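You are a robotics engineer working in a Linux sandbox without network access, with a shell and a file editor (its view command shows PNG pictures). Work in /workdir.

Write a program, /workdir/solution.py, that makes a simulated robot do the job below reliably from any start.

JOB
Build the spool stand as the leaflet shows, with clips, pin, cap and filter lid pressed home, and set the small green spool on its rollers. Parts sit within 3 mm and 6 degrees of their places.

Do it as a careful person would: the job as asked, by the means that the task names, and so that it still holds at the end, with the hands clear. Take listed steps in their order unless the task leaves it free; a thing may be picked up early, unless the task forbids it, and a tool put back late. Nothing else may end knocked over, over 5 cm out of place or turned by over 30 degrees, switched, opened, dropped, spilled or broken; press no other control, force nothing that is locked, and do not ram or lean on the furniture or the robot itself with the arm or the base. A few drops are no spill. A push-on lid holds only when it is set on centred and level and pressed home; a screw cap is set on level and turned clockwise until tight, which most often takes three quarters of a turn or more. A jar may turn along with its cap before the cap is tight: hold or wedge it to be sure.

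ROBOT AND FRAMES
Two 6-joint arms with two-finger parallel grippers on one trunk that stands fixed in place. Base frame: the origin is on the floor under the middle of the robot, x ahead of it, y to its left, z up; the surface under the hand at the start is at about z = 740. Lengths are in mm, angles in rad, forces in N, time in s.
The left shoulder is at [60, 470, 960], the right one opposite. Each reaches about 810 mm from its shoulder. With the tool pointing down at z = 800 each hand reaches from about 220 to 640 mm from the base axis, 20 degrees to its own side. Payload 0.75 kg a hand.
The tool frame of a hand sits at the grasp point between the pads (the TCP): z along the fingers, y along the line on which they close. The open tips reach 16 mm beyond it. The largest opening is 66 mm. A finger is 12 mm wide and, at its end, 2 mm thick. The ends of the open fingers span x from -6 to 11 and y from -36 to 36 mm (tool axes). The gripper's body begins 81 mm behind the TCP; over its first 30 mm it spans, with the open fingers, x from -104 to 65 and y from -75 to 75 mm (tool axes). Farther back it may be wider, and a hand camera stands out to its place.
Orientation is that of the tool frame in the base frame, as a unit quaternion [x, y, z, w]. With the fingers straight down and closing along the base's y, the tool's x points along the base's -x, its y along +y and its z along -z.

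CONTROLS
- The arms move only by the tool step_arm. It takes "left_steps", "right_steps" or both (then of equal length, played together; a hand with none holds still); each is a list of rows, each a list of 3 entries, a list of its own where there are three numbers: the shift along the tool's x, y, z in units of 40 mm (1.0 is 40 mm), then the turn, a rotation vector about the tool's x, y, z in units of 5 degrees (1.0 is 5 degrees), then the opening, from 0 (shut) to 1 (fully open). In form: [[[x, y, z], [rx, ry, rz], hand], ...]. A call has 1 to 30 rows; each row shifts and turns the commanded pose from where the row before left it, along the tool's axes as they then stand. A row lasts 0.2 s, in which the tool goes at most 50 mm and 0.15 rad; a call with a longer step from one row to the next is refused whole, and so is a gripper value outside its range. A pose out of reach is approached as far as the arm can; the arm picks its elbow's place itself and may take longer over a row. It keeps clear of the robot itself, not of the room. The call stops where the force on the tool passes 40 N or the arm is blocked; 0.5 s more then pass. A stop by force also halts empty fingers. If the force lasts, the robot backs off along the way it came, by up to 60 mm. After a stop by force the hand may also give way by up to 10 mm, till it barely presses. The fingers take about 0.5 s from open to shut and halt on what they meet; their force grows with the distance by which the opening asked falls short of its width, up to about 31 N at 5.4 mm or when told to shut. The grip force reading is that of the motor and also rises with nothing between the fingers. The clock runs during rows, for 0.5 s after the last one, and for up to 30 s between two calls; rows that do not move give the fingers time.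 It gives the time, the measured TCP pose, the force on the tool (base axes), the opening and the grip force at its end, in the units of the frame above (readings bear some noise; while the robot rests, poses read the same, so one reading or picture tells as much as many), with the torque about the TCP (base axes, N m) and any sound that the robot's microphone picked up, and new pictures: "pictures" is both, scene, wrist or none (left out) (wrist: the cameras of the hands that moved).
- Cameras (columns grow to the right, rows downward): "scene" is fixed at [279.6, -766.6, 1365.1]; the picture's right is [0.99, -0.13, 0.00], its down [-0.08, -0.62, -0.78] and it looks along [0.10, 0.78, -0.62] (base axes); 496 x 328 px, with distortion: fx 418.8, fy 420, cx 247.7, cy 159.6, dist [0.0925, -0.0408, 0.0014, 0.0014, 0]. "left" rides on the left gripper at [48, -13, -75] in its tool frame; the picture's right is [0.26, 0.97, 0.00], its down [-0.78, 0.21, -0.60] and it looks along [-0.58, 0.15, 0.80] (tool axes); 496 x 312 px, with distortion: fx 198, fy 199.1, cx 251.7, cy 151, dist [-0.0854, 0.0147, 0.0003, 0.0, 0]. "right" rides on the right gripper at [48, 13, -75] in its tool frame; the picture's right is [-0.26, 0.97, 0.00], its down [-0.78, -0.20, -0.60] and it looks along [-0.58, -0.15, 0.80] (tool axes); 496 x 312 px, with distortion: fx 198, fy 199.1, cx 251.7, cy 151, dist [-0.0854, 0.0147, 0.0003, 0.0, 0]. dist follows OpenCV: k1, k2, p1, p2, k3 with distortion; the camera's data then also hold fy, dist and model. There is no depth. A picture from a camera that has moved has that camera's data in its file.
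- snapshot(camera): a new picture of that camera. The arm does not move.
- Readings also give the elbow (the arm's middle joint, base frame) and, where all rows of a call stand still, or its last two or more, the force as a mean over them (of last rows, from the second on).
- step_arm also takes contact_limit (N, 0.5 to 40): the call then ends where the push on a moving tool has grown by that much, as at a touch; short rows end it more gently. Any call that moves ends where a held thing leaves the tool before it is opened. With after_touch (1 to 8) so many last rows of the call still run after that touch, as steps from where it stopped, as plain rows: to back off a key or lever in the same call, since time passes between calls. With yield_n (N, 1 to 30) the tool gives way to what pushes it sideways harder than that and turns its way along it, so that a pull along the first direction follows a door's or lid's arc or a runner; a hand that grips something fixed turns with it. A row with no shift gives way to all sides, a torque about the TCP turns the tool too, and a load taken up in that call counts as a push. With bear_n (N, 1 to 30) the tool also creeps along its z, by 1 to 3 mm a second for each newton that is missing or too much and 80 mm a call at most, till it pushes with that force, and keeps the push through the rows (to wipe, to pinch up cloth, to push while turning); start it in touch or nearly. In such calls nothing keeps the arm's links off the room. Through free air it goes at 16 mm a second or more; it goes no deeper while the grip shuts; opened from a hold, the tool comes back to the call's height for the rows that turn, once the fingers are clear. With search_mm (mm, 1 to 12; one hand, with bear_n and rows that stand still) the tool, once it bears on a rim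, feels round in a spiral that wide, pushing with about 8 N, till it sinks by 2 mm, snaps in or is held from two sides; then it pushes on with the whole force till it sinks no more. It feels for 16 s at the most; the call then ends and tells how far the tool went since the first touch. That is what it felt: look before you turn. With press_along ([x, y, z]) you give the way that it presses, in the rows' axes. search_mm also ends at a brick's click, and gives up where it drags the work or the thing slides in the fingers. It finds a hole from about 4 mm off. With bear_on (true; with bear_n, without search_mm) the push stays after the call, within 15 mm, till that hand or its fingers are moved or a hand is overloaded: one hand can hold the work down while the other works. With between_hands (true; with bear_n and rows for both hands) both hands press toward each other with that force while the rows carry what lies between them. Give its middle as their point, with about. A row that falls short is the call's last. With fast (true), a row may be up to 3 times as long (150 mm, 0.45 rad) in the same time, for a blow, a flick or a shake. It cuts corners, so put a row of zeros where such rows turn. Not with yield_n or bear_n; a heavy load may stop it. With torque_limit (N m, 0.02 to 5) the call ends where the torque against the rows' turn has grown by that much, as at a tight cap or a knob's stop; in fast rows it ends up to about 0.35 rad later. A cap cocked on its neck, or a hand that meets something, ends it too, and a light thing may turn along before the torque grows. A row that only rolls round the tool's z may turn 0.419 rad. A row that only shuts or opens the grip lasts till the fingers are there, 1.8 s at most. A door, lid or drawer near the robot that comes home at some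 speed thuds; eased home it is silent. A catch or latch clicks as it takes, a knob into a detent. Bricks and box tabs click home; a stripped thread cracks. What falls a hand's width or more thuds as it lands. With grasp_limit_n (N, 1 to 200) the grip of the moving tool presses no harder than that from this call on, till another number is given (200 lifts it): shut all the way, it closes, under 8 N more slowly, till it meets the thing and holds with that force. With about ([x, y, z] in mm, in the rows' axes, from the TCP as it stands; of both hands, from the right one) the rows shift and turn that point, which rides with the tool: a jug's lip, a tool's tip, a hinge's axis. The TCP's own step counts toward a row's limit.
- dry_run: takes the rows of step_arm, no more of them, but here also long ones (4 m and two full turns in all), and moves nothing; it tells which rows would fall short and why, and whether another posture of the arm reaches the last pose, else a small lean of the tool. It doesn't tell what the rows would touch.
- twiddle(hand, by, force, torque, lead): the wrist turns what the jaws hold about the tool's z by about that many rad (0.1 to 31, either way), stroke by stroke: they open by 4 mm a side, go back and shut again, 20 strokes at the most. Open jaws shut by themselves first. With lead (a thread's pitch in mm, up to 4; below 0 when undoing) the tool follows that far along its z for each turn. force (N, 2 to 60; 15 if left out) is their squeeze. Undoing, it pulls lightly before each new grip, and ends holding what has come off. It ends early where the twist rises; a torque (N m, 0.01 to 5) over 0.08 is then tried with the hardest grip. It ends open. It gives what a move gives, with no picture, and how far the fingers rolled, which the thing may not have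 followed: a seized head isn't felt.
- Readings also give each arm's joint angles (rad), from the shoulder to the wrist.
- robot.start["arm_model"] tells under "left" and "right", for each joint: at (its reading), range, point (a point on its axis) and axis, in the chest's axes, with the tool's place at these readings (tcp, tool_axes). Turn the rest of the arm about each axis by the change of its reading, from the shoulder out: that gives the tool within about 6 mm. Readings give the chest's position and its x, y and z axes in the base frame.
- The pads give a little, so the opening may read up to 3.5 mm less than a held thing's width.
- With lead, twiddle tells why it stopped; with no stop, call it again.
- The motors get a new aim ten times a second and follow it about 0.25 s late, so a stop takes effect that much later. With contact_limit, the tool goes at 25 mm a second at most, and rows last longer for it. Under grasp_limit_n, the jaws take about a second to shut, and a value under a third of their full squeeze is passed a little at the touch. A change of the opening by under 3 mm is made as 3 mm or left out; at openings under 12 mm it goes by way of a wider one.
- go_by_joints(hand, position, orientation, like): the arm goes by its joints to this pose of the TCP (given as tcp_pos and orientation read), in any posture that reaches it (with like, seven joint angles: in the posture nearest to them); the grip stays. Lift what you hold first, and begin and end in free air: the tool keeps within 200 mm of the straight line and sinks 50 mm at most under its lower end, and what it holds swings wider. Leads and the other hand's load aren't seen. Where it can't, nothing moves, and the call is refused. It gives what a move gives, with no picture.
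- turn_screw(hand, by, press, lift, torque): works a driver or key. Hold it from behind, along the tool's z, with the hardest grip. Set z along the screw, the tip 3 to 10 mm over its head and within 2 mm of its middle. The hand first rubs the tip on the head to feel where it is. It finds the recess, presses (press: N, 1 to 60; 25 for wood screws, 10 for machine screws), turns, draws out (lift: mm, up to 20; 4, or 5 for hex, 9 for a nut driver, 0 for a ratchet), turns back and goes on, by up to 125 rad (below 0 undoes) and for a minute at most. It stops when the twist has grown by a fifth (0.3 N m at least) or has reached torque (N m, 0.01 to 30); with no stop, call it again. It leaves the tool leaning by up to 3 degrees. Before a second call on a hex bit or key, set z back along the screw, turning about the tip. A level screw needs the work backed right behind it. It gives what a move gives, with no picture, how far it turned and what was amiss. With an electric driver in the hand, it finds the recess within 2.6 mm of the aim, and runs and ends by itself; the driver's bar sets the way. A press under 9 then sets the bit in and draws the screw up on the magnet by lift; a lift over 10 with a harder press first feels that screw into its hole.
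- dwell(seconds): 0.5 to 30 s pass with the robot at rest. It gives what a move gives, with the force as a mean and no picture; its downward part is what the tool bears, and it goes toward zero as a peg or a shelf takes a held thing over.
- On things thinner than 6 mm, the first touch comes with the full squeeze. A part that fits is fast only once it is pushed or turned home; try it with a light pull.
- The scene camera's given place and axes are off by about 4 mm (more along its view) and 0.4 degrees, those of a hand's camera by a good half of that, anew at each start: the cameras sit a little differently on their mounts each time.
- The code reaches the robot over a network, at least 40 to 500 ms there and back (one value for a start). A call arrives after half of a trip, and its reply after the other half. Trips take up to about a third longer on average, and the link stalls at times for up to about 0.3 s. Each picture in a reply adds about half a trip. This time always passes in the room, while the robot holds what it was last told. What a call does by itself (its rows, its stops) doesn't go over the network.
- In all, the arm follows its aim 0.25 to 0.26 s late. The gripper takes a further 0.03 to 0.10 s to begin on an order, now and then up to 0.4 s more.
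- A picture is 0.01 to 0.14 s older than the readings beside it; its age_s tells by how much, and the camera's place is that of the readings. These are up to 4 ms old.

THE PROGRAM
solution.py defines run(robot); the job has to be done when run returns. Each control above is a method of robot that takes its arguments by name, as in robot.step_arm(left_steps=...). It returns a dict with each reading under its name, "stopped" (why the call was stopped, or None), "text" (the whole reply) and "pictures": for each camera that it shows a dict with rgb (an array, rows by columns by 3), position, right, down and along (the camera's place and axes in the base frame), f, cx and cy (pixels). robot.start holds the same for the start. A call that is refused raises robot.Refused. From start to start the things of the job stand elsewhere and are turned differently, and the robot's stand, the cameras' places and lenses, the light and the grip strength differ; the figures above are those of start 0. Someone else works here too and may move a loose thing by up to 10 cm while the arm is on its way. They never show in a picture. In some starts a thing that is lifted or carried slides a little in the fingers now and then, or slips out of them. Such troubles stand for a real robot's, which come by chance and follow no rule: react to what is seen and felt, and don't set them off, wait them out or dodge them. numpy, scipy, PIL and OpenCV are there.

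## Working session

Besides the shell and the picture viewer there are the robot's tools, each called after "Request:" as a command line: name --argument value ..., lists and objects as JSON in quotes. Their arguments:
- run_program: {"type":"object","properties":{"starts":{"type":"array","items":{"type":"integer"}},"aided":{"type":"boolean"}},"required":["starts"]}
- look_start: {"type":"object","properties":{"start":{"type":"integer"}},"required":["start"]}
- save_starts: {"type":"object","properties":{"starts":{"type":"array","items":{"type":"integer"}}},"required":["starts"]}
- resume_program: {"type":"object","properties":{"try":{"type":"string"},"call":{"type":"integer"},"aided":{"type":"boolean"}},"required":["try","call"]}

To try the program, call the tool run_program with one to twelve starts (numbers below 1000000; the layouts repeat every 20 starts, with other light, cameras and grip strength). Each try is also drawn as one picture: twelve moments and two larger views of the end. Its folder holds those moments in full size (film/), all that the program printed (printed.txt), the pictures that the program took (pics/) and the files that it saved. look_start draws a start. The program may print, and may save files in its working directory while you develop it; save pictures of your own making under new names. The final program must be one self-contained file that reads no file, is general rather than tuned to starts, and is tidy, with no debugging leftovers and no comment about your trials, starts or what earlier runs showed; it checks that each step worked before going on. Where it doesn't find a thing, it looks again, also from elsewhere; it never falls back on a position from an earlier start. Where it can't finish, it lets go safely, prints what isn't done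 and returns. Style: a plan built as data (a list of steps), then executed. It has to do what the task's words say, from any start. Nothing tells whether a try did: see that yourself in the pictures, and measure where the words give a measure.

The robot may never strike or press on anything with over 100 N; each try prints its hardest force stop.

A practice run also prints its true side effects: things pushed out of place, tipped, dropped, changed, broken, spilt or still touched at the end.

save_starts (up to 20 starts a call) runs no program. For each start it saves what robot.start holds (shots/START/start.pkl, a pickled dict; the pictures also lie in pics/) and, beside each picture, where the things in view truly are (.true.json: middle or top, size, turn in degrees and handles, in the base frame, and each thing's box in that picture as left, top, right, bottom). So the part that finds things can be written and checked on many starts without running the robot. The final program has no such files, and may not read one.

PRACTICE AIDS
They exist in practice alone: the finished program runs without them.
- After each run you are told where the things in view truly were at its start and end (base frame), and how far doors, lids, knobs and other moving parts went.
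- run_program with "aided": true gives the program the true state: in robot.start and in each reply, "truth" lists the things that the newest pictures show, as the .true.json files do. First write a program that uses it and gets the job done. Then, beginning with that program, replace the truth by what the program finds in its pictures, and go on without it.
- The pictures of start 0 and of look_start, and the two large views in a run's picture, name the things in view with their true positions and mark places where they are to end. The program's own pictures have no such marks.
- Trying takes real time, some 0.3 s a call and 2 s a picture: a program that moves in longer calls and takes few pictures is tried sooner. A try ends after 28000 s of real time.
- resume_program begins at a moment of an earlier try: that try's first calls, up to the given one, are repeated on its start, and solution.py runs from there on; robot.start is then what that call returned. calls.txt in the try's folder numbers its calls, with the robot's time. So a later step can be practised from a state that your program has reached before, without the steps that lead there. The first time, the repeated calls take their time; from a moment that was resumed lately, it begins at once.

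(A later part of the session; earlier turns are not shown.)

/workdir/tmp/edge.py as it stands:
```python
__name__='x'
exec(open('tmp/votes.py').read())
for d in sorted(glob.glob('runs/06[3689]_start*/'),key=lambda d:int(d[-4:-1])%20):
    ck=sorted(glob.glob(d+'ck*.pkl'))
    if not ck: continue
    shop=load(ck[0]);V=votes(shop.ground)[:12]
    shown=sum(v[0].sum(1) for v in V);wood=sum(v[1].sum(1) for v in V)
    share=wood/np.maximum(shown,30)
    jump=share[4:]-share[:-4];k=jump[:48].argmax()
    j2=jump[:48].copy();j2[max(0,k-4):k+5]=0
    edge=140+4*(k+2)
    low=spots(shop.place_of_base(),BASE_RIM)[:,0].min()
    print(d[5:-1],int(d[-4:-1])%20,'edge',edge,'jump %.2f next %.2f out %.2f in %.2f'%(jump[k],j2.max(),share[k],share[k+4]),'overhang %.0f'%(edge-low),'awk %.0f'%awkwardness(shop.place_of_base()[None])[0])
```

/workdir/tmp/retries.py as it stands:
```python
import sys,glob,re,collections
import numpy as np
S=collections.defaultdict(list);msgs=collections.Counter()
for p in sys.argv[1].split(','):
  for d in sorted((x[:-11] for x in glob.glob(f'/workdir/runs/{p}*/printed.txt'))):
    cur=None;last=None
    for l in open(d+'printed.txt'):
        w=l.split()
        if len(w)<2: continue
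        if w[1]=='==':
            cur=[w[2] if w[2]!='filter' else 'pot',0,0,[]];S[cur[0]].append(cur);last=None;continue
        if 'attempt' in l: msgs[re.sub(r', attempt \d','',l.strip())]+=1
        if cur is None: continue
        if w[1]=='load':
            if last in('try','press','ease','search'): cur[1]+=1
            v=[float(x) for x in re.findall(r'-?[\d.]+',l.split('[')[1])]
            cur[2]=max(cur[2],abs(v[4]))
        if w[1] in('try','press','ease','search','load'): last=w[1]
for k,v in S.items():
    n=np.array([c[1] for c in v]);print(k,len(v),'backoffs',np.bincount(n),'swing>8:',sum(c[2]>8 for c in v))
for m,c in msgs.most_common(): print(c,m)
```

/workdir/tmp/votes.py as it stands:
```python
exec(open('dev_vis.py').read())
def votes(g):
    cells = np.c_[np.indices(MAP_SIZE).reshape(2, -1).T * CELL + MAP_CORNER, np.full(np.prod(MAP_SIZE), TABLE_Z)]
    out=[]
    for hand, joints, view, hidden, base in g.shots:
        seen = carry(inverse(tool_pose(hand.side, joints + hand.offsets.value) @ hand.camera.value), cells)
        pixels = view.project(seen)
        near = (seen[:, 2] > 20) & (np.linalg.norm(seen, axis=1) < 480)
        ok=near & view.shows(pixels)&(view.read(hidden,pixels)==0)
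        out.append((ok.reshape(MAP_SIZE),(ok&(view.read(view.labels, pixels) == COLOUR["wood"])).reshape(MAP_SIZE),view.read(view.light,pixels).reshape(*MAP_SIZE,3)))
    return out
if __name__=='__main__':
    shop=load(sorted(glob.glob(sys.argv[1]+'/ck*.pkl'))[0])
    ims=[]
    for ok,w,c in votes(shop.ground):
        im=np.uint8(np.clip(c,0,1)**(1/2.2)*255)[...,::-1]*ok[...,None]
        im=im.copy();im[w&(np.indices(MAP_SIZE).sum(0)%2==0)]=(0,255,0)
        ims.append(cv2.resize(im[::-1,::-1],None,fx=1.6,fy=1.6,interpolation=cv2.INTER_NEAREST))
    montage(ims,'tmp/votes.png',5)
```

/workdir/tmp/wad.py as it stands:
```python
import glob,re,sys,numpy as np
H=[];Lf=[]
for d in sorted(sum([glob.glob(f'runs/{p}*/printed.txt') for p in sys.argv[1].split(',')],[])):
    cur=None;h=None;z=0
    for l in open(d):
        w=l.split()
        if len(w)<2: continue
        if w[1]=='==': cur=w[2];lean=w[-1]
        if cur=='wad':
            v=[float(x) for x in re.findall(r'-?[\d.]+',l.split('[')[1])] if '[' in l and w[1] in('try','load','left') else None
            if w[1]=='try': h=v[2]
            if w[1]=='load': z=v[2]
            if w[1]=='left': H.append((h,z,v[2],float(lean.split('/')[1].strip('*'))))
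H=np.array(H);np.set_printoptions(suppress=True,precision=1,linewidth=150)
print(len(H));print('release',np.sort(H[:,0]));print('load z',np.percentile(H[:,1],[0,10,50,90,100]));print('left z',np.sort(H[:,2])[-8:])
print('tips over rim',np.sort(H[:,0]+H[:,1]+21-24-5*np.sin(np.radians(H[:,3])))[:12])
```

Request:
run_program --starts '[560,543,544,566,548,571,555,556,558,565,542,547]' --aided true

```text
start 560: the program ran to its end; ended at 789 s after 340 calls; force stops 0; side effects: none; picture: runs/074_start560/film.png
truly, at the start (base frame, mm): spool stand base middle [432.0, 56.0, 750.0], turned 91.0 degrees; side cheek middle [369.0, 394.0, 770.0], turned -84.0 degrees; spool roller middle [399.0, 308.0, 758.0], turned -84.0 degrees; side cheek middle [428.0, 401.0, 770.0], turned -84.0 degrees; spool roller middle [405.0, 253.0, 758.0], turned -84.0 degrees; filter pot middle [434.0, -185.0, 761.0], turned -75.0 degrees; filter wad middle [452.0, -252.0, 759.0], turned -75.0 degrees; guide pulley middle [525.0, -233.0, 751.0], turned -75.0 degrees; small green spool middle [519.0, 357.0, 814.0], turned -84.0 degrees; axle clip middle [360.0, -199.0, 756.0], turned -75.0 degrees; axle clip middle [374.0, -252.0, 756.0], turned -75.0 degrees; axle clip middle [388.0, -305.0, 756.0], turned -75.0 degrees; axle clip middle [402.0, -358.0, 756.0], turned -75.0 degrees; filter lid middle [471.0, -325.0, 752.0], turned -75.0 degrees; pulley pin middle [507.0, -166.0, 764.0], turned -75.0 degrees; pin cap middle [543.0, -306.0, 751.0], turned -75.0 degrees
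truly, at the end (base frame, mm): spool stand base middle [423.0, -23.0, 750.0], turned -22.0 degrees; side cheek middle [366.0, -38.0, 772.0], turned -22.0 degrees; spool roller middle [415.0, -20.0, 780.0], turned 159.0 degrees; filter pot middle [470.0, -43.0, 763.0], turned -75.0 degrees; guide pulley middle [517.0, -60.0, 767.0], turned -78.0 degrees; small green spool middle [379.0, -5.0, 851.0], turned -22.0 degrees; axle clip middle [402.0, -52.0, 798.0], turned 157.0 degrees; axle clip middle [331.0, -24.0, 798.0], turned 157.0 degrees; filter lid middle [470.0, -43.0, 782.0], turned -52.0 degrees; pin cap middle [517.0, -60.0, 783.0], turned -37.0 degrees; spool stand parts tray middle [459.0, 349.0, 746.0], turned -84.0 degrees; spool stand fittings tray middle [460.0, -268.0, 748.0], turned -76.0 degrees

start 543: the program ran to its end; ended at 724 s after 318 calls; force stops 0; side effects: none; picture: runs/074_start543/film.png
truly, at the start (base frame, mm): spool stand base middle [486.0, 37.0, 750.0], turned 67.0 degrees; side cheek middle [345.0, 430.0, 770.0], turned -87.0 degrees; spool roller middle [369.0, 342.0, 758.0], turned -87.0 degrees; side cheek middle [405.0, 433.0, 770.0], turned -87.0 degrees; spool roller middle [372.0, 287.0, 758.0], turned -87.0 degrees; filter pot middle [432.0, -186.0, 761.0], turned -80.0 degrees; filter wad middle [443.0, -255.0, 759.0], turned -80.0 degrees; guide pulley middle [517.0, -242.0, 751.0], turned -80.0 degrees; small green spool middle [493.0, 383.0, 814.0], turned -87.0 degrees; axle clip middle [357.0, -193.0, 756.0], turned -80.0 degrees; axle clip middle [366.0, -247.0, 756.0], turned -80.0 degrees; axle clip middle [375.0, -302.0, 756.0], turned -80.0 degrees; axle clip middle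 [384.0, -356.0, 756.0], turned -80.0 degrees; filter lid middle [456.0, -329.0, 752.0], turned -80.0 degrees; pulley pin middle [506.0, -173.0, 764.0], turned -80.0 degrees; pin cap middle [530.0, -316.0, 751.0], turned -80.0 degrees
truly, at the end (base frame, mm): spool stand base middle [418.0, -20.0, 750.0], turned -29.0 degrees; side cheek middle [360.0, -27.0, 772.0], turned -29.0 degrees; spool roller middle [410.0, -16.0, 780.0], turned 151.0 degrees; filter pot middle [463.0, -45.0, 763.0], turned -72.0 degrees; guide pulley middle [506.0, -69.0, 767.0], turned 52.0 degrees; small green spool middle [377.0, 3.0, 851.0], turned -29.0 degrees; axle clip middle [394.0, -45.0, 798.0], turned 151.0 degrees; axle clip middle [327.0, -9.0, 798.0], turned 151.0 degrees; filter lid middle [463.0, -45.0, 782.0], turned -39.0 degrees; pin cap middle [506.0, -69.0, 783.0], turned -51.0 degrees; spool stand parts tray middle [433.0, 380.0, 746.0], turned -88.0 degrees; spool stand fittings tray middle [446.0, -265.0, 748.0], turned -80.0 degrees

start 544: the program ran to its end; ended at 731 s after 357 calls; force stops 0; side effects: none; picture: runs/074_start544/film.png
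truly, at the start (base frame, mm): spool stand base middle [482.0, -9.0, 750.0], turned 106.0 degrees; side cheek middle [381.0, 361.0, 770.0], turned -93.0 degrees; spool roller middle [396.0, 271.0, 758.0], turned -93.0 degrees; side cheek middle [441.0, 358.0, 770.0], turned -93.0 degrees; spool roller middle [393.0, 216.0, 758.0], turned -93.0 degrees; filter pot middle [456.0, -255.0, 761.0], turned -98.0 degrees; filter wad middle [446.0, -325.0, 759.0], turned -98.0 degrees; guide pulley middle [520.0, -335.0, 751.0], turned -98.0 degrees; small green spool middle [523.0, 299.0, 814.0], turned -93.0 degrees; axle clip middle [383.0, -239.0, 756.0], turned -98.0 degrees; axle clip middle [375.0, -294.0, 756.0], turned -98.0 degrees; axle clip middle [367.0, -348.0, 756.0], turned -98.0 degrees; axle clip middle [359.0, -403.0, 756.0], turned -98.0 degrees; filter lid middle [435.0, -399.0, 752.0], turned -98.0 degrees; pulley pin middle [530.0, -266.0, 764.0], turned -98.0 degrees; pin cap middle [509.0, -410.0, 751.0], turned -98.0 degrees
truly, at the end (base frame, mm): spool stand base middle [360.0, -48.0, 750.0], turned -101.0 degrees; side cheek middle [402.0, -7.0, 772.0], turned -101.0 degrees; spool roller middle [377.0, 37.0, 780.0], turned 79.0 degrees; side cheek middle [335.0, 5.0, 772.0], turned 79.0 degrees; spool roller middle [363.0, -39.0, 780.0], turned -101.0 degrees; filter pot middle [351.0, -99.0, 763.0], turned -56.0 degrees; guide pulley middle [342.0, -147.0, 767.0], turned -59.0 degrees; small green spool middle [370.0, -1.0, 851.0], turned -100.0 degrees; axle clip middle [409.0, 30.0, 798.0], turned -100.0 degrees; axle clip middle [342.0, 43.0, 798.0], turned -101.0 degrees; axle clip middle [395.0, -44.0, 798.0], turned -102.0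 degrees; axle clip middle [328.0, -32.0, 798.0], turned -101.0 degrees; filter lid middle [351.0, -99.0, 782.0], turned -52.0 degrees; pin cap middle [342.0, -147.0, 783.0], turned -46.0 degrees; spool stand fittings tray middle [448.0, -335.0, 748.0], turned -98.0 degrees; spool stand parts tray middle [463.0, 302.0, 746.0], turned -93.0 degrees

start 566: the program ran to its end; ended at 857 s after 395 calls; force stops 0; side effects: none; picture: runs/074_start566/film.png
truly, at the start (base frame, mm): spool stand base middle [450.0, 57.0, 750.0], turned 21.0 degrees; side cheek middle [402.0, 399.0, 770.0], turned -88.0 degrees; spool roller middle [425.0, 311.0, 758.0], turned -88.0 degrees; side cheek middle [461.0, 401.0, 770.0], turned -88.0 degrees; spool roller middle [427.0, 256.0, 758.0], turned -88.0 degrees; filter pot middle [485.0, -136.0, 761.0], turned -96.0 degrees; filter wad middle [478.0, -206.0, 759.0], turned -96.0 degrees; guide pulley middle [553.0, -214.0, 751.0], turned -96.0 degrees; small green spool middle [548.0, 351.0, 814.0], turned -88.0 degrees; axle clip middle [411.0, -123.0, 756.0], turned -96.0 degrees; axle clip middle [406.0, -178.0, 756.0], turned -96.0 degrees; axle clip middle [400.0, -233.0, 756.0], turned -96.0 degrees; axle clip middle [394.0, -288.0, 756.0], turned -96.0 degrees; filter lid middle [470.0, -280.0, 752.0], turned -96.0 degrees; pulley pin middle [560.0, -144.0, 764.0], turned -96.0 degrees; pin cap middle [545.0, -288.0, 751.0], turned -96.0 degrees
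truly, at the end (base frame, mm): spool stand base middle [420.0, 3.0, 750.0], turned -25.0 degrees; side cheek middle [362.0, -8.0, 772.0], turned -25.0 degrees; spool roller middle [412.0, 8.0, 780.0], turned 154.0 degrees; filter pot middle [466.0, -20.0, 763.0], turned -80.0 degrees; guide pulley middle [511.0, -41.0, 767.0], turned -122.0 degrees; small green spool middle [378.0, 24.0, 851.0], turned -26.0 degrees; axle clip middle [397.0, -24.0, 798.0], turned 154.0 degrees; axle clip middle [328.0, 9.0, 798.0], turned 154.0 degrees; filter lid middle [466.0, -20.0, 782.0], turned -57.0 degrees; pin cap middle [511.0, -41.0, 783.0], turned -83.0 degrees; spool stand parts tray middle [489.0, 348.0, 746.0], turned -88.0 degrees; spool stand fittings tray middle [481.0, -218.0, 748.0], turned -95.0 degrees

start 548: the program ran to its end; ended at 791 s after 348 calls; force stops 0; side effects: none; picture: runs/074_start548/film.png
truly, at the start (base frame, mm): spool stand base middle [447.0, 13.0, 750.0], turned 153.0 degrees; side cheek middle [360.0, 336.0, 770.0], turned -80.0 degrees; spool roller middle [396.0, 252.0, 758.0], turned -80.0 degrees; side cheek middle [419.0, 346.0, 770.0], turned -80.0 degrees; spool roller middle [406.0, 197.0, 758.0], turned -80.0 degrees; filter pot middle [433.0, -193.0, 761.0], turned -82.0 degrees; filter wad middle [442.0, -263.0, 759.0], turned -82.0 degrees; guide pulley middle [517.0, -253.0, 751.0], turned -82.0 degrees; small green spool middle [513.0, 309.0, 814.0], turned -80.0 degrees; axle clip middle [358.0, -198.0, 756.0], turned -82.0 degrees; axle clip middle [365.0, -253.0, 756.0], turned -82.0 degrees; axle clip middle [373.0, -307.0, 756.0], turned -82.0 degrees; axle clip middle [380.0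, -362.0, 756.0], turned -82.0 degrees; filter lid middle [453.0, -337.0, 752.0], turned -82.0 degrees; pulley pin middle [507.0, -183.0, 764.0], turned -82.0 degrees; pin cap middle [527.0, -327.0, 751.0], turned -82.0 degrees
truly, at the end (base frame, mm): spool stand base middle [419.0, -29.0, 750.0], turned -36.0 degrees; side cheek middle [361.0, -28.0, 772.0], turned -36.0 degrees; side cheek middle [401.0, 27.0, 772.0], turned -36.0 degrees; spool roller middle [412.0, -24.0, 780.0], turned 144.0 degrees; filter pot middle [461.0, -60.0, 763.0], turned -73.0 degrees; small green spool middle [381.0, 0.0, 851.0], turned -36.0 degrees; axle clip middle [331.0, -6.0, 798.0], turned -37.0 degrees; axle clip middle [392.0, -51.0, 798.0], turned 144.0 degrees; filter lid middle [461.0, -60.0, 782.0], turned -55.0 degrees; pin cap middle [500.0, -89.0, 783.0], turned -44.0 degrees; spool stand parts tray middle [454.0, 298.0, 746.0], turned -80.0 degrees; spool stand fittings tray middle [448.0, -274.0, 748.0], turned -82.0 degrees

start 571: the program ran to its end; ended at 730 s after 328 calls; force stops 0; side effects: none; picture: runs/074_start571/film.png
truly, at the start (base frame, mm): spool stand base middle [473.0, 44.0, 750.0], turned -91.0 degrees; side cheek middle [366.0, 410.0, 770.0], turned -95.0 degrees; spool roller middle [378.0, 320.0, 758.0], turned -95.0 degrees; side cheek middle [425.0, 405.0, 770.0], turned -95.0 degrees; spool roller middle [374.0, 265.0, 758.0], turned -95.0 degrees; filter pot middle [446.0, -149.0, 761.0], turned -87.0 degrees; filter wad middle [450.0, -219.0, 759.0], turned -87.0 degrees; guide pulley middle [525.0, -215.0, 751.0], turned -87.0 degrees; small green spool middle [506.0, 345.0, 814.0], turned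 -95.0 degrees; axle clip middle [371.0, -148.0, 756.0], turned -87.0 degrees; axle clip middle [374.0, -203.0, 756.0], turned -87.0 degrees; axle clip middle [377.0, -258.0, 756.0], turned -87.0 degrees; axle clip middle [380.0, -313.0, 756.0], turned -87.0 degrees; filter lid middle [454.0, -294.0, 752.0], turned -87.0 degrees; pulley pin middle [521.0, -145.0, 764.0], turned -87.0 degrees; pin cap middle [529.0, -290.0, 751.0], turned -87.0 degrees
truly, at the end (base frame, mm): spool stand base middle [410.0, -6.0, 750.0], turned -24.0 degrees; side cheek middle [353.0, -17.0, 772.0], turned -24.0 degrees; spool roller middle [402.0, -2.0, 780.0], turned 156.0 degrees; filter pot middle [457.0, -27.0, 763.0], turned -72.0 degrees; guide pulley middle [502.0, -47.0, 767.0], turned 50.0 degrees; small green spool middle [367.0, 14.0, 851.0], turned -24.0 degrees; axle clip middle [388.0, -33.0, 798.0], turned 156.0 degrees; axle clip middle [318.0, -2.0, 798.0], turned 156.0 degrees; filter lid middle [457.0, -27.0, 782.0], turned -53.0 degrees; pin cap middle [502.0, -47.0, 783.0], turned -72.0 degrees; spool stand parts tray middle [447.0, 349.0, 746.0], turned -95.0 degrees; spool stand fittings tray middle [453.0, -229.0, 748.0], turned -87.0 degrees

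start 555: the program ran to its end; ended at 720 s after 324 calls; force stops 0; side effects: none; picture: runs/074_start555/film.png
truly, at the start (base frame, mm): spool stand base middle [466.0, 52.0, 750.0], turned -74.0 degrees; side cheek middle [360.0, 396.0, 770.0], turned -95.0 degrees; spool roller middle [373.0, 305.0, 758.0], turned -95.0 degrees; side cheek middle [420.0, 391.0, 770.0], turned -95.0 degrees; spool roller middle [368.0, 251.0, 758.0], turned -95.0 degrees; filter pot middle [479.0, -202.0, 761.0], turned -106.0 degrees; filter wad middle [459.0, -270.0, 759.0], turned -106.0 degrees; guide pulley middle [532.0, -290.0, 751.0], turned -106.0 degrees; small green spool middle [500.0, 330.0, 814.0], turned -95.0 degrees; axle clip middle [408.0, -177.0, 756.0], turned -106.0 degrees; axle clip middle [393.0, -230.0, 756.0], turned -106.0 degrees; axle clip middle [378.0, -283.0, 756.0], turned -106.0 degrees; axle clip middle [362.0, -335.0, 756.0], turned -106.0 degrees; filter lid middle [439.0, -342.0, 752.0], turned -106.0 degrees; pulley pin middle [551.0, -223.0, 764.0], turned -106.0 degrees; pin cap middle [511.0, -363.0, 751.0], turned -106.0 degrees
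truly, at the end (base frame, mm): spool stand base middle [430.0, -27.0, 750.0], turned -36.0 degrees; side cheek middle [372.0, -27.0, 772.0], turned -36.0 degrees; spool roller middle [422.0, -23.0, 780.0], turned 144.0 degrees; filter pot middle [472.0, -57.0, 763.0], turned -93.0 degrees; guide pulley middle [511.0, -86.0, 767.0], turned -164.0 degrees; small green spool middle [392.0, 1.0, 851.0], turned -36.0 degrees; axle clip middle [403.0, -49.0, 798.0], turned 144.0 degrees; axle clip middle [341.0, -5.0, 798.0], turned -35.0 degrees; filter lid middle [472.0, -57.0, 782.0], turned -78.0 degrees; pin cap middle [511.0, -86.0, 783.0], turned -75.0 degrees; spool stand parts tray middle [440.0, 335.0, 746.0], turned -95.0 degrees; spool stand fittings tray middle [463.0, -281.0, 748.0], turned -106.0 degrees

start 556: the program ran to its end; ended at 722 s after 326 calls; force stops 0; side effects: none; picture: runs/074_start556/film.png
truly, at the start (base frame, mm): spool stand base middle [484.0, 33.0, 750.0], turned 47.0 degrees; side cheek middle [364.0, 355.0, 770.0], turned -74.0 degrees; spool roller middle [409.0, 275.0, 758.0], turned -74.0 degrees; side cheek middle [422.0, 372.0, 770.0], turned -74.0 degrees; spool roller middle [424.0, 223.0, 758.0], turned -74.0 degrees; filter pot middle [455.0, -168.0, 761.0], turned -88.0 degrees; filter wad middle [458.0, -238.0, 759.0], turned -88.0 degrees; guide pulley middle [533.0, -235.0, 751.0], turned -88.0 degrees; small green spool middle [518.0, 345.0, 814.0], turned -74.0 degrees; axle clip middle [380.0, -167.0, 756.0], turned -88.0 degrees; axle clip middle [382.0, -222.0, 756.0], turned -88.0 degrees; axle clip middle [384.0, -277.0, 756.0], turned -88.0 degrees; axle clip middle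 [387.0, -331.0, 756.0], turned -88.0 degrees; filter lid middle [461.0, -313.0, 752.0], turned -88.0 degrees; pin cap middle [536.0, -310.0, 751.0], turned -88.0 degrees; spool stand fittings tray middle [463.0, -248.0, 748.0], turned -88.0 degrees
truly, at the end (base frame, mm): spool stand base middle [429.0, -15.0, 750.0], turned -22.0 degrees; side cheek middle [372.0, -29.0, 772.0], turned -22.0 degrees; side cheek middle [397.0, 34.0, 772.0], turned 158.0 degrees; spool roller middle [420.0, -13.0, 780.0], turned 158.0 degrees; filter pot middle [477.0, -34.0, 763.0], turned -87.0 degrees; guide pulley middle [522.0, -53.0, 767.0], turned -90.0 degrees; small green spool middle [384.0, 3.0, 851.0], turned -22.0 degrees; axle clip middle [407.0, -43.0, 798.0], turned 157.0 degrees; axle clip middle [336.0, -15.0, 798.0], turned 158.0 degrees; axle clip middle [361.0, 48.0, 798.0], turned -22.0 degrees; axle clip middle [432.0, 20.0, 798.0], turned -21.0 degrees; filter lid middle [477.0, -34.0, 782.0], turned -64.0 degrees; pin cap middle [522.0, -52.0, 783.0], turned -70.0 degrees; spool stand parts tray middle [461.0, 326.0, 746.0], turned -73.0 degrees; spool stand fittings tray middle [461.0, -249.0, 748.0], turned -87.0 degrees

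start 558: the program ran to its end; ended at 701 s after 361 calls; force stops 0; side effects: none; picture: runs/074_start558/film.png
truly, at the start (base frame, mm): spool stand base middle [429.0, -9.0, 750.0], turned -52.0 degrees; side cheek middle [363.0, 339.0, 770.0], turned -85.0 degrees; spool roller middle [391.0, 252.0, 758.0], turned -85.0 degrees; side cheek middle [423.0, 345.0, 770.0], turned -85.0 degrees; spool roller middle [396.0, 198.0, 758.0], turned -85.0 degrees; filter pot middle [475.0, -221.0, 761.0], turned -88.0 degrees; filter wad middle [477.0, -291.0, 759.0], turned -88.0 degrees; guide pulley middle [552.0, -288.0, 751.0], turned -88.0 degrees; small green spool middle [512.0, 299.0, 814.0], turned -85.0 degrees; axle clip middle [399.0, -219.0, 756.0], turned -88.0 degrees; axle clip middle [401.0, -274.0, 756.0], turned -88.0 degrees; axle clip middle [403.0, -329.0, 756.0], turned -88.0 degrees; axle clip middle [405.0, -384.0, 756.0], turned -88.0 degrees; filter lid middle [480.0, -366.0, 752.0], turned -88.0 degrees; pulley pin middle [549.0, -218.0, 764.0], turned -88.0 degrees; pin cap middle [555.0, -363.0, 751.0], turned -88.0 degrees
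truly, at the end (base frame, mm): spool stand base middle [420.0, -22.0, 750.0], turned -35.0 degrees; side cheek middle [361.0, -22.0, 772.0], turned -35.0 degrees; spool roller middle [350.0, 28.0, 780.0], turned -35.0 degrees; side cheek middle [400.0, 34.0, 772.0], turned 145.0 degrees; spool roller middle [413.0, -16.0, 780.0], turned 146.0 degrees; filter pot middle [463.0, -50.0, 763.0], turned -68.0 degrees; guide pulley middle [502.0, -79.0, 767.0], turned 15.0 degrees; small green spool middle [380.0, 5.0, 851.0], turned -34.0 degrees; axle clip middle [330.0, -1.0, 798.0], turned -36.0 degrees; axle clip middle [393.0, -44.0, 798.0], turned 146.0 degrees; axle clip middle [431.0, 12.0, 798.0], turned -35.0 degrees; axle clip middle [369.0, 55.0, 798.0], turned -34.0 degrees; filter lid middle [463.0, -50.0, 782.0], turned -64.0 degrees; pin cap middle [503.0, -79.0, 783.0], turned -121.0 degrees; spool stand fittings tray middle [482.0, -301.0, 748.0], turned -88.0 degrees; spool stand parts tray middle [453.0, 292.0, 746.0], turned -85.0 degrees

start 565: the program ran to its end; ended at 927 s after 413 calls; force stops 1, the hardest at 47 N; side effects: none; picture: runs/074_start565/film.png
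truly, at the start (base frame, mm): spool stand base middle [409.0, 137.0, 750.0], turned -95.0 degrees; side cheek middle [311.0, 520.0, 770.0], turned -86.0 degrees; spool roller middle [337.0, 433.0, 758.0], turned -86.0 degrees; side cheek middle [371.0, 524.0, 770.0], turned -86.0 degrees; spool roller middle [341.0, 378.0, 758.0], turned -86.0 degrees; filter pot middle [420.0, -88.0, 761.0], turned -87.0 degrees; filter wad middle [424.0, -158.0, 759.0], turned -87.0 degrees; guide pulley middle [499.0, -154.0, 751.0], turned -87.0 degrees; small green spool middle [459.0, 476.0, 814.0], turned -86.0 degrees; axle clip middle [345.0, -87.0, 756.0], turned -87.0 degrees; axle clip middle [348.0, -142.0, 756.0], turned -87.0 degrees; axle clip middle [351.0, -197.0, 756.0], turned -87.0 degrees; axle clip middle [353.0, -252.0, 756.0], turned -87.0 degrees; filter lid middle [428.0, -233.0, 752.0], turned -87.0 degrees; pulley pin middle [495.0, -84.0, 764.0], turned -87.0 degrees; pin cap middle [502.0, -229.0, 751.0], turned -87.0 degrees
truly, at the end (base frame, mm): spool stand base middle [372.0, 34.0, 750.0], turned -8.0 degrees; side cheek middle [320.0, 7.0, 772.0], turned 172.0 degrees; spool roller middle [286.0, 46.0, 780.0], turned -8.0 degrees; side cheek middle [329.0, 74.0, 772.0], turned 172.0 degrees; filter pot middle [423.0, 27.0, 763.0], turned -72.0 degrees; guide pulley middle [471.0, 20.0, 767.0], turned -102.0 degrees; small green spool middle [325.0, 41.0, 851.0], turned -8.0 degrees; axle clip middle [358.0, 2.0, 798.0], turned 172.0 degrees; axle clip middle [282.0, 12.0, 798.0], turned 171.0 degrees; filter lid middle [423.0, 27.0, 782.0], turned -65.0 degrees; pin cap middle [471.0, 20.0, 783.0], turned -60.0 degrees; spool stand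 parts tray middle [400.0, 471.0, 746.0], turned -86.0 degrees; spool stand fittings tray middle [426.0, -166.0, 748.0], turned -87.0 degrees

start 542: the program ran to its end; ended at 656 s after 304 calls; force stops 0; side effects: none; picture: runs/074_start542/film.png
truly, at the start (base frame, mm): spool stand base middle [427.0, 53.0, 750.0], turned 108.0 degrees; side cheek middle [290.0, 416.0, 770.0], turned -85.0 degrees; spool roller middle [317.0, 329.0, 758.0], turned -85.0 degrees; side cheek middle [350.0, 421.0, 770.0], turned -85.0 degrees; spool roller middle [322.0, 274.0, 758.0], turned -85.0 degrees; filter pot middle [350.0, -186.0, 761.0], turned -94.0 degrees; filter wad middle [345.0, -256.0, 759.0], turned -94.0 degrees; guide pulley middle [420.0, -261.0, 751.0], turned -94.0 degrees; small green spool middle [439.0, 375.0, 814.0], turned -85.0 degrees; axle clip middle [275.0, -177.0, 756.0], turned -94.0 degrees; axle clip middle [272.0, -231.0, 756.0], turned -94.0 degrees; axle clip middle [268.0, -286.0, 756.0], turned -94.0 degrees; axle clip middle [265.0, -341.0, 756.0], turned -94.0 degrees; filter lid middle [341.0, -331.0, 752.0], turned -94.0 degrees; pulley pin middle [425.0, -191.0, 764.0], turned -94.0 degrees; pin cap middle [415.0, -336.0, 751.0], turned -94.0 degrees
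truly, at the end (base frame, mm): spool stand base middle [333.0, -4.0, 750.0], turned -12.0 degrees; side cheek middle [279.0, -27.0, 772.0], turned -12.0 degrees; spool roller middle [248.0, 15.0, 780.0], turned -12.0 degrees; filter pot middle [383.0, -14.0, 763.0], turned -84.0 degrees; guide pulley middle [431.0, -24.0, 767.0], turned -86.0 degrees; small green spool middle [286.0, 7.0, 851.0], turned -12.0 degrees; axle clip middle [316.0, -35.0, 798.0], turned 169.0 degrees; axle clip middle [242.0, -19.0, 798.0], turned 168.0 degrees; filter lid middle [383.0, -14.0, 782.0], turned -76.0 degrees; pin cap middle [431.0, -24.0, 783.0], turned -63.0 degrees; spool stand parts tray middle [379.0, 368.0, 746.0], turned -85.0 degrees; spool stand fittings tray middle [348.0, -268.0, 748.0], turned -94.0 degrees

start 547: the program ran to its end; ended at 785 s after 324 calls; force stops 0; side effects: none; picture: runs/074_start547/film.png
truly, at the start (base frame, mm): spool stand base middle [428.0, -7.0, 750.0], turned 112.0 degrees; side cheek middle [311.0, 330.0, 770.0], turned -78.0 degrees; spool roller middle [349.0, 247.0, 758.0], turned -78.0 degrees; side cheek middle [369.0, 342.0, 770.0], turned -78.0 degrees; spool roller middle [361.0, 193.0, 758.0], turned -78.0 degrees; filter pot middle [410.0, -217.0, 761.0], turned -83.0 degrees; filter wad middle [419.0, -287.0, 759.0], turned -83.0 degrees; guide pulley middle [494.0, -277.0, 751.0], turned -83.0 degrees; small green spool middle [464.0, 308.0, 814.0], turned -78.0 degrees; axle clip middle [335.0, -222.0, 756.0], turned -83.0 degrees; axle clip middle [342.0, -277.0, 756.0], turned -83.0 degrees; axle clip middle [350.0, -331.0, 756.0], turned -83.0 degrees; axle clip middle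 [357.0, -386.0, 756.0], turned -83.0 degrees; filter lid middle [429.0, -361.0, 752.0], turned -83.0 degrees; pulley pin middle [485.0, -208.0, 764.0], turned -83.0 degrees; pin cap middle [504.0, -351.0, 751.0], turned -83.0 degrees
truly, at the end (base frame, mm): spool stand base middle [384.0, -28.0, 750.0], turned -16.0 degrees; side cheek middle [329.0, -48.0, 772.0], turned 164.0 degrees; spool roller middle [301.0, -4.0, 780.0], turned -16.0 degrees; side cheek middle [347.0, 18.0, 772.0], turned 164.0 degrees; spool roller middle [375.0, -25.0, 780.0], turned 164.0 degrees; filter pot middle [434.0, -43.0, 763.0], turned -73.0 degrees; guide pulley middle [481.0, -56.0, 767.0], turned 60.0 degrees; small green spool middle [338.0, -15.0, 851.0], turned -16.0 degrees; axle clip middle [384.0, 7.0, 798.0], turned 164.0 degrees; axle clip middle [311.0, 28.0, 798.0], turned 163.0 degrees; axle clip middle [365.0, -58.0, 798.0], turned 163.0 degrees; axle clip middle [292.0, -37.0, 798.0], turned 164.0 degrees; filter lid middle [434.0, -43.0, 782.0], turned -44.0 degrees; pin cap middle [481.0, -56.0, 783.0], turned -54.0 degrees; spool stand fittings tray middle [423.0, -298.0, 748.0], turned -82.0 degrees; spool stand parts tray middle [405.0, 295.0, 746.0], turned -78.0 degrees
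```

```bash
cd /workdir && python3 tmp/retries.py 074; python3 tmp/wad.py 074; python3 tmp/sp.py 074 | cut -c1-150; python3 tmp/sum.py 074_start565 | cut -c1-600; sed -i 's/06\[3689\]/074/' tmp/edge.py; python3 tmp/edge.py | awk '{print $1,$4,$(NF-2),$NF}' | tr '\n' ';'
```

```text
cheek 25 backoffs [18  5  2] swing>8: 0
roller 26 backoffs [22  3  0  1] swing>8: 1
clip 49 backoffs [45  4] swing>8: 0
pot 12 backoffs [5 4 2 0 1] swing>8: 0
wad 12 backoffs [11  1] swing>8: 0
lid 12 backoffs [12] swing>8: 0
pin 12 backoffs [11  1] swing>8: 0
pulley 13 backoffs [13] swing>8: 0
cap 13 backoffs [11  1  1] swing>8: 1
spool 17 backoffs [16  1] swing>8: 2
4 spool on the rollers: the part sits off its middle
1 cap on the pin: the part is not as it was
1 roller in its notches: the part has shifted in the fingers
1 spool on the rollers: the part stands proud of its place
1 roller in its notches: the part stands proud of its place
1 pulley on the pin: the part is not as it was
1 cheek in its slot: the part is not as it was
1 clip over an axle: the part is not as it was
12
release [10.1 10.2 10.2 10.3 10.9 11.6 11.8 12.2 12.5 13.4 13.9 15. ]
load z [-0.7 -0.6 -0.4  0.8  1. ]
left z [-0.7 -0.5 -0.3 -0.2 -0.1 -0.   0.1  0.2]
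tips over rim [ 5.6  5.9  6.5  6.7  7.   7.9  8.2  8.6  9.4  9.8 10.8 10.9]
074_start542 302 x -0.8 y 1.0 z 101.0 yaw 0.0 left [-41. -10. 270.] 302 left True 0.99 [-1.3 -0.3 -0.1 | -0.1 0.1 0.0]
074_start543 316 x 0.5 y 0.2 z 101.0 yaw 0.0 left [-55.  -6. 271.] 316 left True 0.99 [-1.1 -0.3 -0.1 | -0.0 0.1 0.1]
074_start544 355 x -0.5 y 0.8 z 101.0 yaw 1.0 right [ 51. -22. 267.] 355 left True 0.95 [1.2 0.5 0.6 | -0.1 -0.2 0.1]
074_start547 322 x -0.3 y -0.2 z 101.0 yaw 0.0 left [-53.   1. 274.] 322 left True 0.98 [-1.3 -0.4 -0.2 | -0.0 0.1 -0.0]
074_start548 346 x -0.3 y 1.1 z 101.0 yaw 0.0 left [-90. -16. 286.] 346 left True 0.96 [-1.6 -0.2 -0.3 | 0.1 0.0 0.3]
074_start555 322 x 0.3 y 0.3 z 101.0 yaw 0.0 left [-60.  -3. 272.] 322 left True 1.00 [-0.6 0.2 -0.2 | -0.3 0.1 0.1]
074_start556 324 x -1.0 y -0.2 z 101.0 yaw 0.0 left [-61. -24. 264.] 324 left True 0.99 [-1.6 -0.7 -0.5 | -0.0 0.1 0.1]
074_start558 359 x -0.8 y -0.8 z 101.0 yaw 1.0 left [-52. -15. 276.] 359 left True 1.00 [-1.9 -0.1 -0.1 | -0.1 0.3 -0.1]
074_start560 338 x -0.0 y 0.2 z 101.0 yaw 0.0 left [-64. -13. 265.] 338 left True 1.00 [-0.6 0.2 0.0 | -0.1 0.0 0.1]
074_start565 411 x -0.0 y 0.4 z 101.0 yaw 0.0 left [-38. -13. 273.] 411 left True 0.95 [-1.6 0.2 -0.2 | -0.2 0.1 0.2]
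074_start566 393 x 0.6 y 1.3 z 101.0 yaw -1.0 left [-42.  -9. 271.] 393 left True 0.98 [-1.0 0.1 0.2 | 0.1 0.1 -0.1]
074_start571 326 x 0.1 y 0.8 z 101.0 yaw 0.0 left [-42. -15. 273.] 326 left True 1.00 [-1.3 -0.1 0.4 | -0.2 0.1 -0.1]
0.4168004728127193 0.5936766601561421 12
## 074_start565
   17 things
   32:cheek(l4,0/0).tttt.ttttt 61:cheek(l7,0/0).ttt 80:roller(l2,0/0).tttt 98:roller(l8,5/5).ttttt.<0,-0,-25>tt 
   !roller in its notches, attempt 1: the part has shifted in the fingers
   130:roller(l8,6/5).tttt 146:clip(l40,15/15).ttpppp 
   !163 slack 12.9 [0.4 0.3 2.7 | -0.0 -0.0 0.0] [ 2.4 -3.1 -1. ]
  pppp 
   !168 ease [0.5 0.0 6.9 | 0.1 0.0 0.1] [-0.9  1.4 -5.7]
  .ttpp 181:clip(r34,5/5).ttpp 201:clip(r21,0/0).ttpp 219:clip(r22,0/0).ttp 234:filter(r33,10/10).tt 247:wad(r72,15/15).tt 261:lid(r18,15/15).ts 278:pin(r67,15/15).tsppTppp 311:pulley(r74,15/15).ts 328:cap(r41,15/15).<0,-2,11>.<0,-2,7>t 
   !344 ease [3.2 3.3 18.7 | 0.7 -0.5 0.1] [-1.4 -0.4 -5.1]
  .tpp 356:spool(l4,0/0).tt 
   !spool on the rollers, attempt 1: the part stands proud of its place
   376:spool(l3,1/0).<-1,3,8>tt 
   !spool on the rollers, attempt 2: the part sits off its middle
   392:spool(l3,0/0).tt
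074_start560 284 -10 11;074_start542 192 -21 0;074_start543 288 -6 9;074_start544 288 -1 7;074_start565 240 -11 18;074_start566 284 -8 14;074_start547 236 -20 2;074_start548 288 -13 8;074_start571 280 -1 9;074_start555 292 -24 11;074_start556 280 -17 12;074_start558 280 -14 8;
```

```bash
cd /workdir && cat build.sh && df -h . | tail -1 && ls runs | tail -15 && ./build.sh final && python3 tmp/lint.py; awk 'length>120' solution.py | head; wc solution.py; diff solution.py old/final_070.py
```

```text
#!/bin/bash
# build.sh [experiment.py | final]
cd /workdir
if [ "$1" = final ]; then cat src/[a-z]*.py | grep -v '# dev$' > solution.py
else cat src/[a-y]*.py dev/harness.py src/z_main.py $1 > solution.py; fi
python3 -c "import ast;ast.parse(open('solution.py').read())" && wc -l solution.py
/dev/vda        252G   43G   40G  52% /
074_start543
074_start544
074_start547
074_start548
074_start555
074_start556
074_start558
074_start560
074_start565
074_start566
074_start571
tmp_start
tmp_start25
tmp_start29
tmp_start31
2188 solution.py
dev? 916     def snapshot(self):
  2188  12565 106272 solution.py
1199c1199
<         shown, wooden, covered = votes = np.zeros((3, len(cells)))
---
>         bare = np.zeros(len(cells), bool)
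1204,1206c1204
<             visible = near & view.shows(pixels) & (view.read(hidden, pixels) == 0)
<             shown += visible
<             wooden += visible & (view.read(view.labels, pixels) == COLOUR["wood"])
---
>             bare |= near & view.shows(pixels) & (view.read(view.labels * (1 - hidden), pixels) == COLOUR["wood"])
1208,1219c1206,1208
<                 covered += (np.abs(carry(inverse(base), cells)[:, :2]) < (126, 54)).all(1)
<         shown, wooden, covered = votes.reshape(3, *MAP_SIZE)
<         wooden[:self.front_edge(shown, wooden)] = 0
<         bare = ndimage.binary_closing(wooden + covered > 0, iterations=2)
<         self.room = CELL * (ndimage.distance_transform_edt(bare) - 0.5)
< 
<     @staticmethod
<     def front_edge(shown, wooden):
<         """The row of cells at which the table begins; before it, only sheen on the floor looks like its wood."""
<         share = (wooden.sum(1) / np.maximum(shown.sum(1), 30))[:MAP_SIZE[0] // 3]
<         rise = share[3:] - share[:-3]
<         return rise.argmax() + 1 if rise.max() > 0.5 else 0
---
>                 bare |= (np.abs(carry(inverse(base), cells)[:, :2]) < (126, 54)).all(1)
>         self.room = CELL * (ndimage.distance_transform_edt(ndimage.binary_closing(bare.reshape(MAP_SIZE), iterations=2))
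>                             - 0.5)
1364c1353
<     Step("wad in the pot", WAD, (POT_X, 0, -4), 24, fall=13),
---
>     Step("wad in the pot", WAD, (POT_X, 0, -4), 24, fall=8),
```

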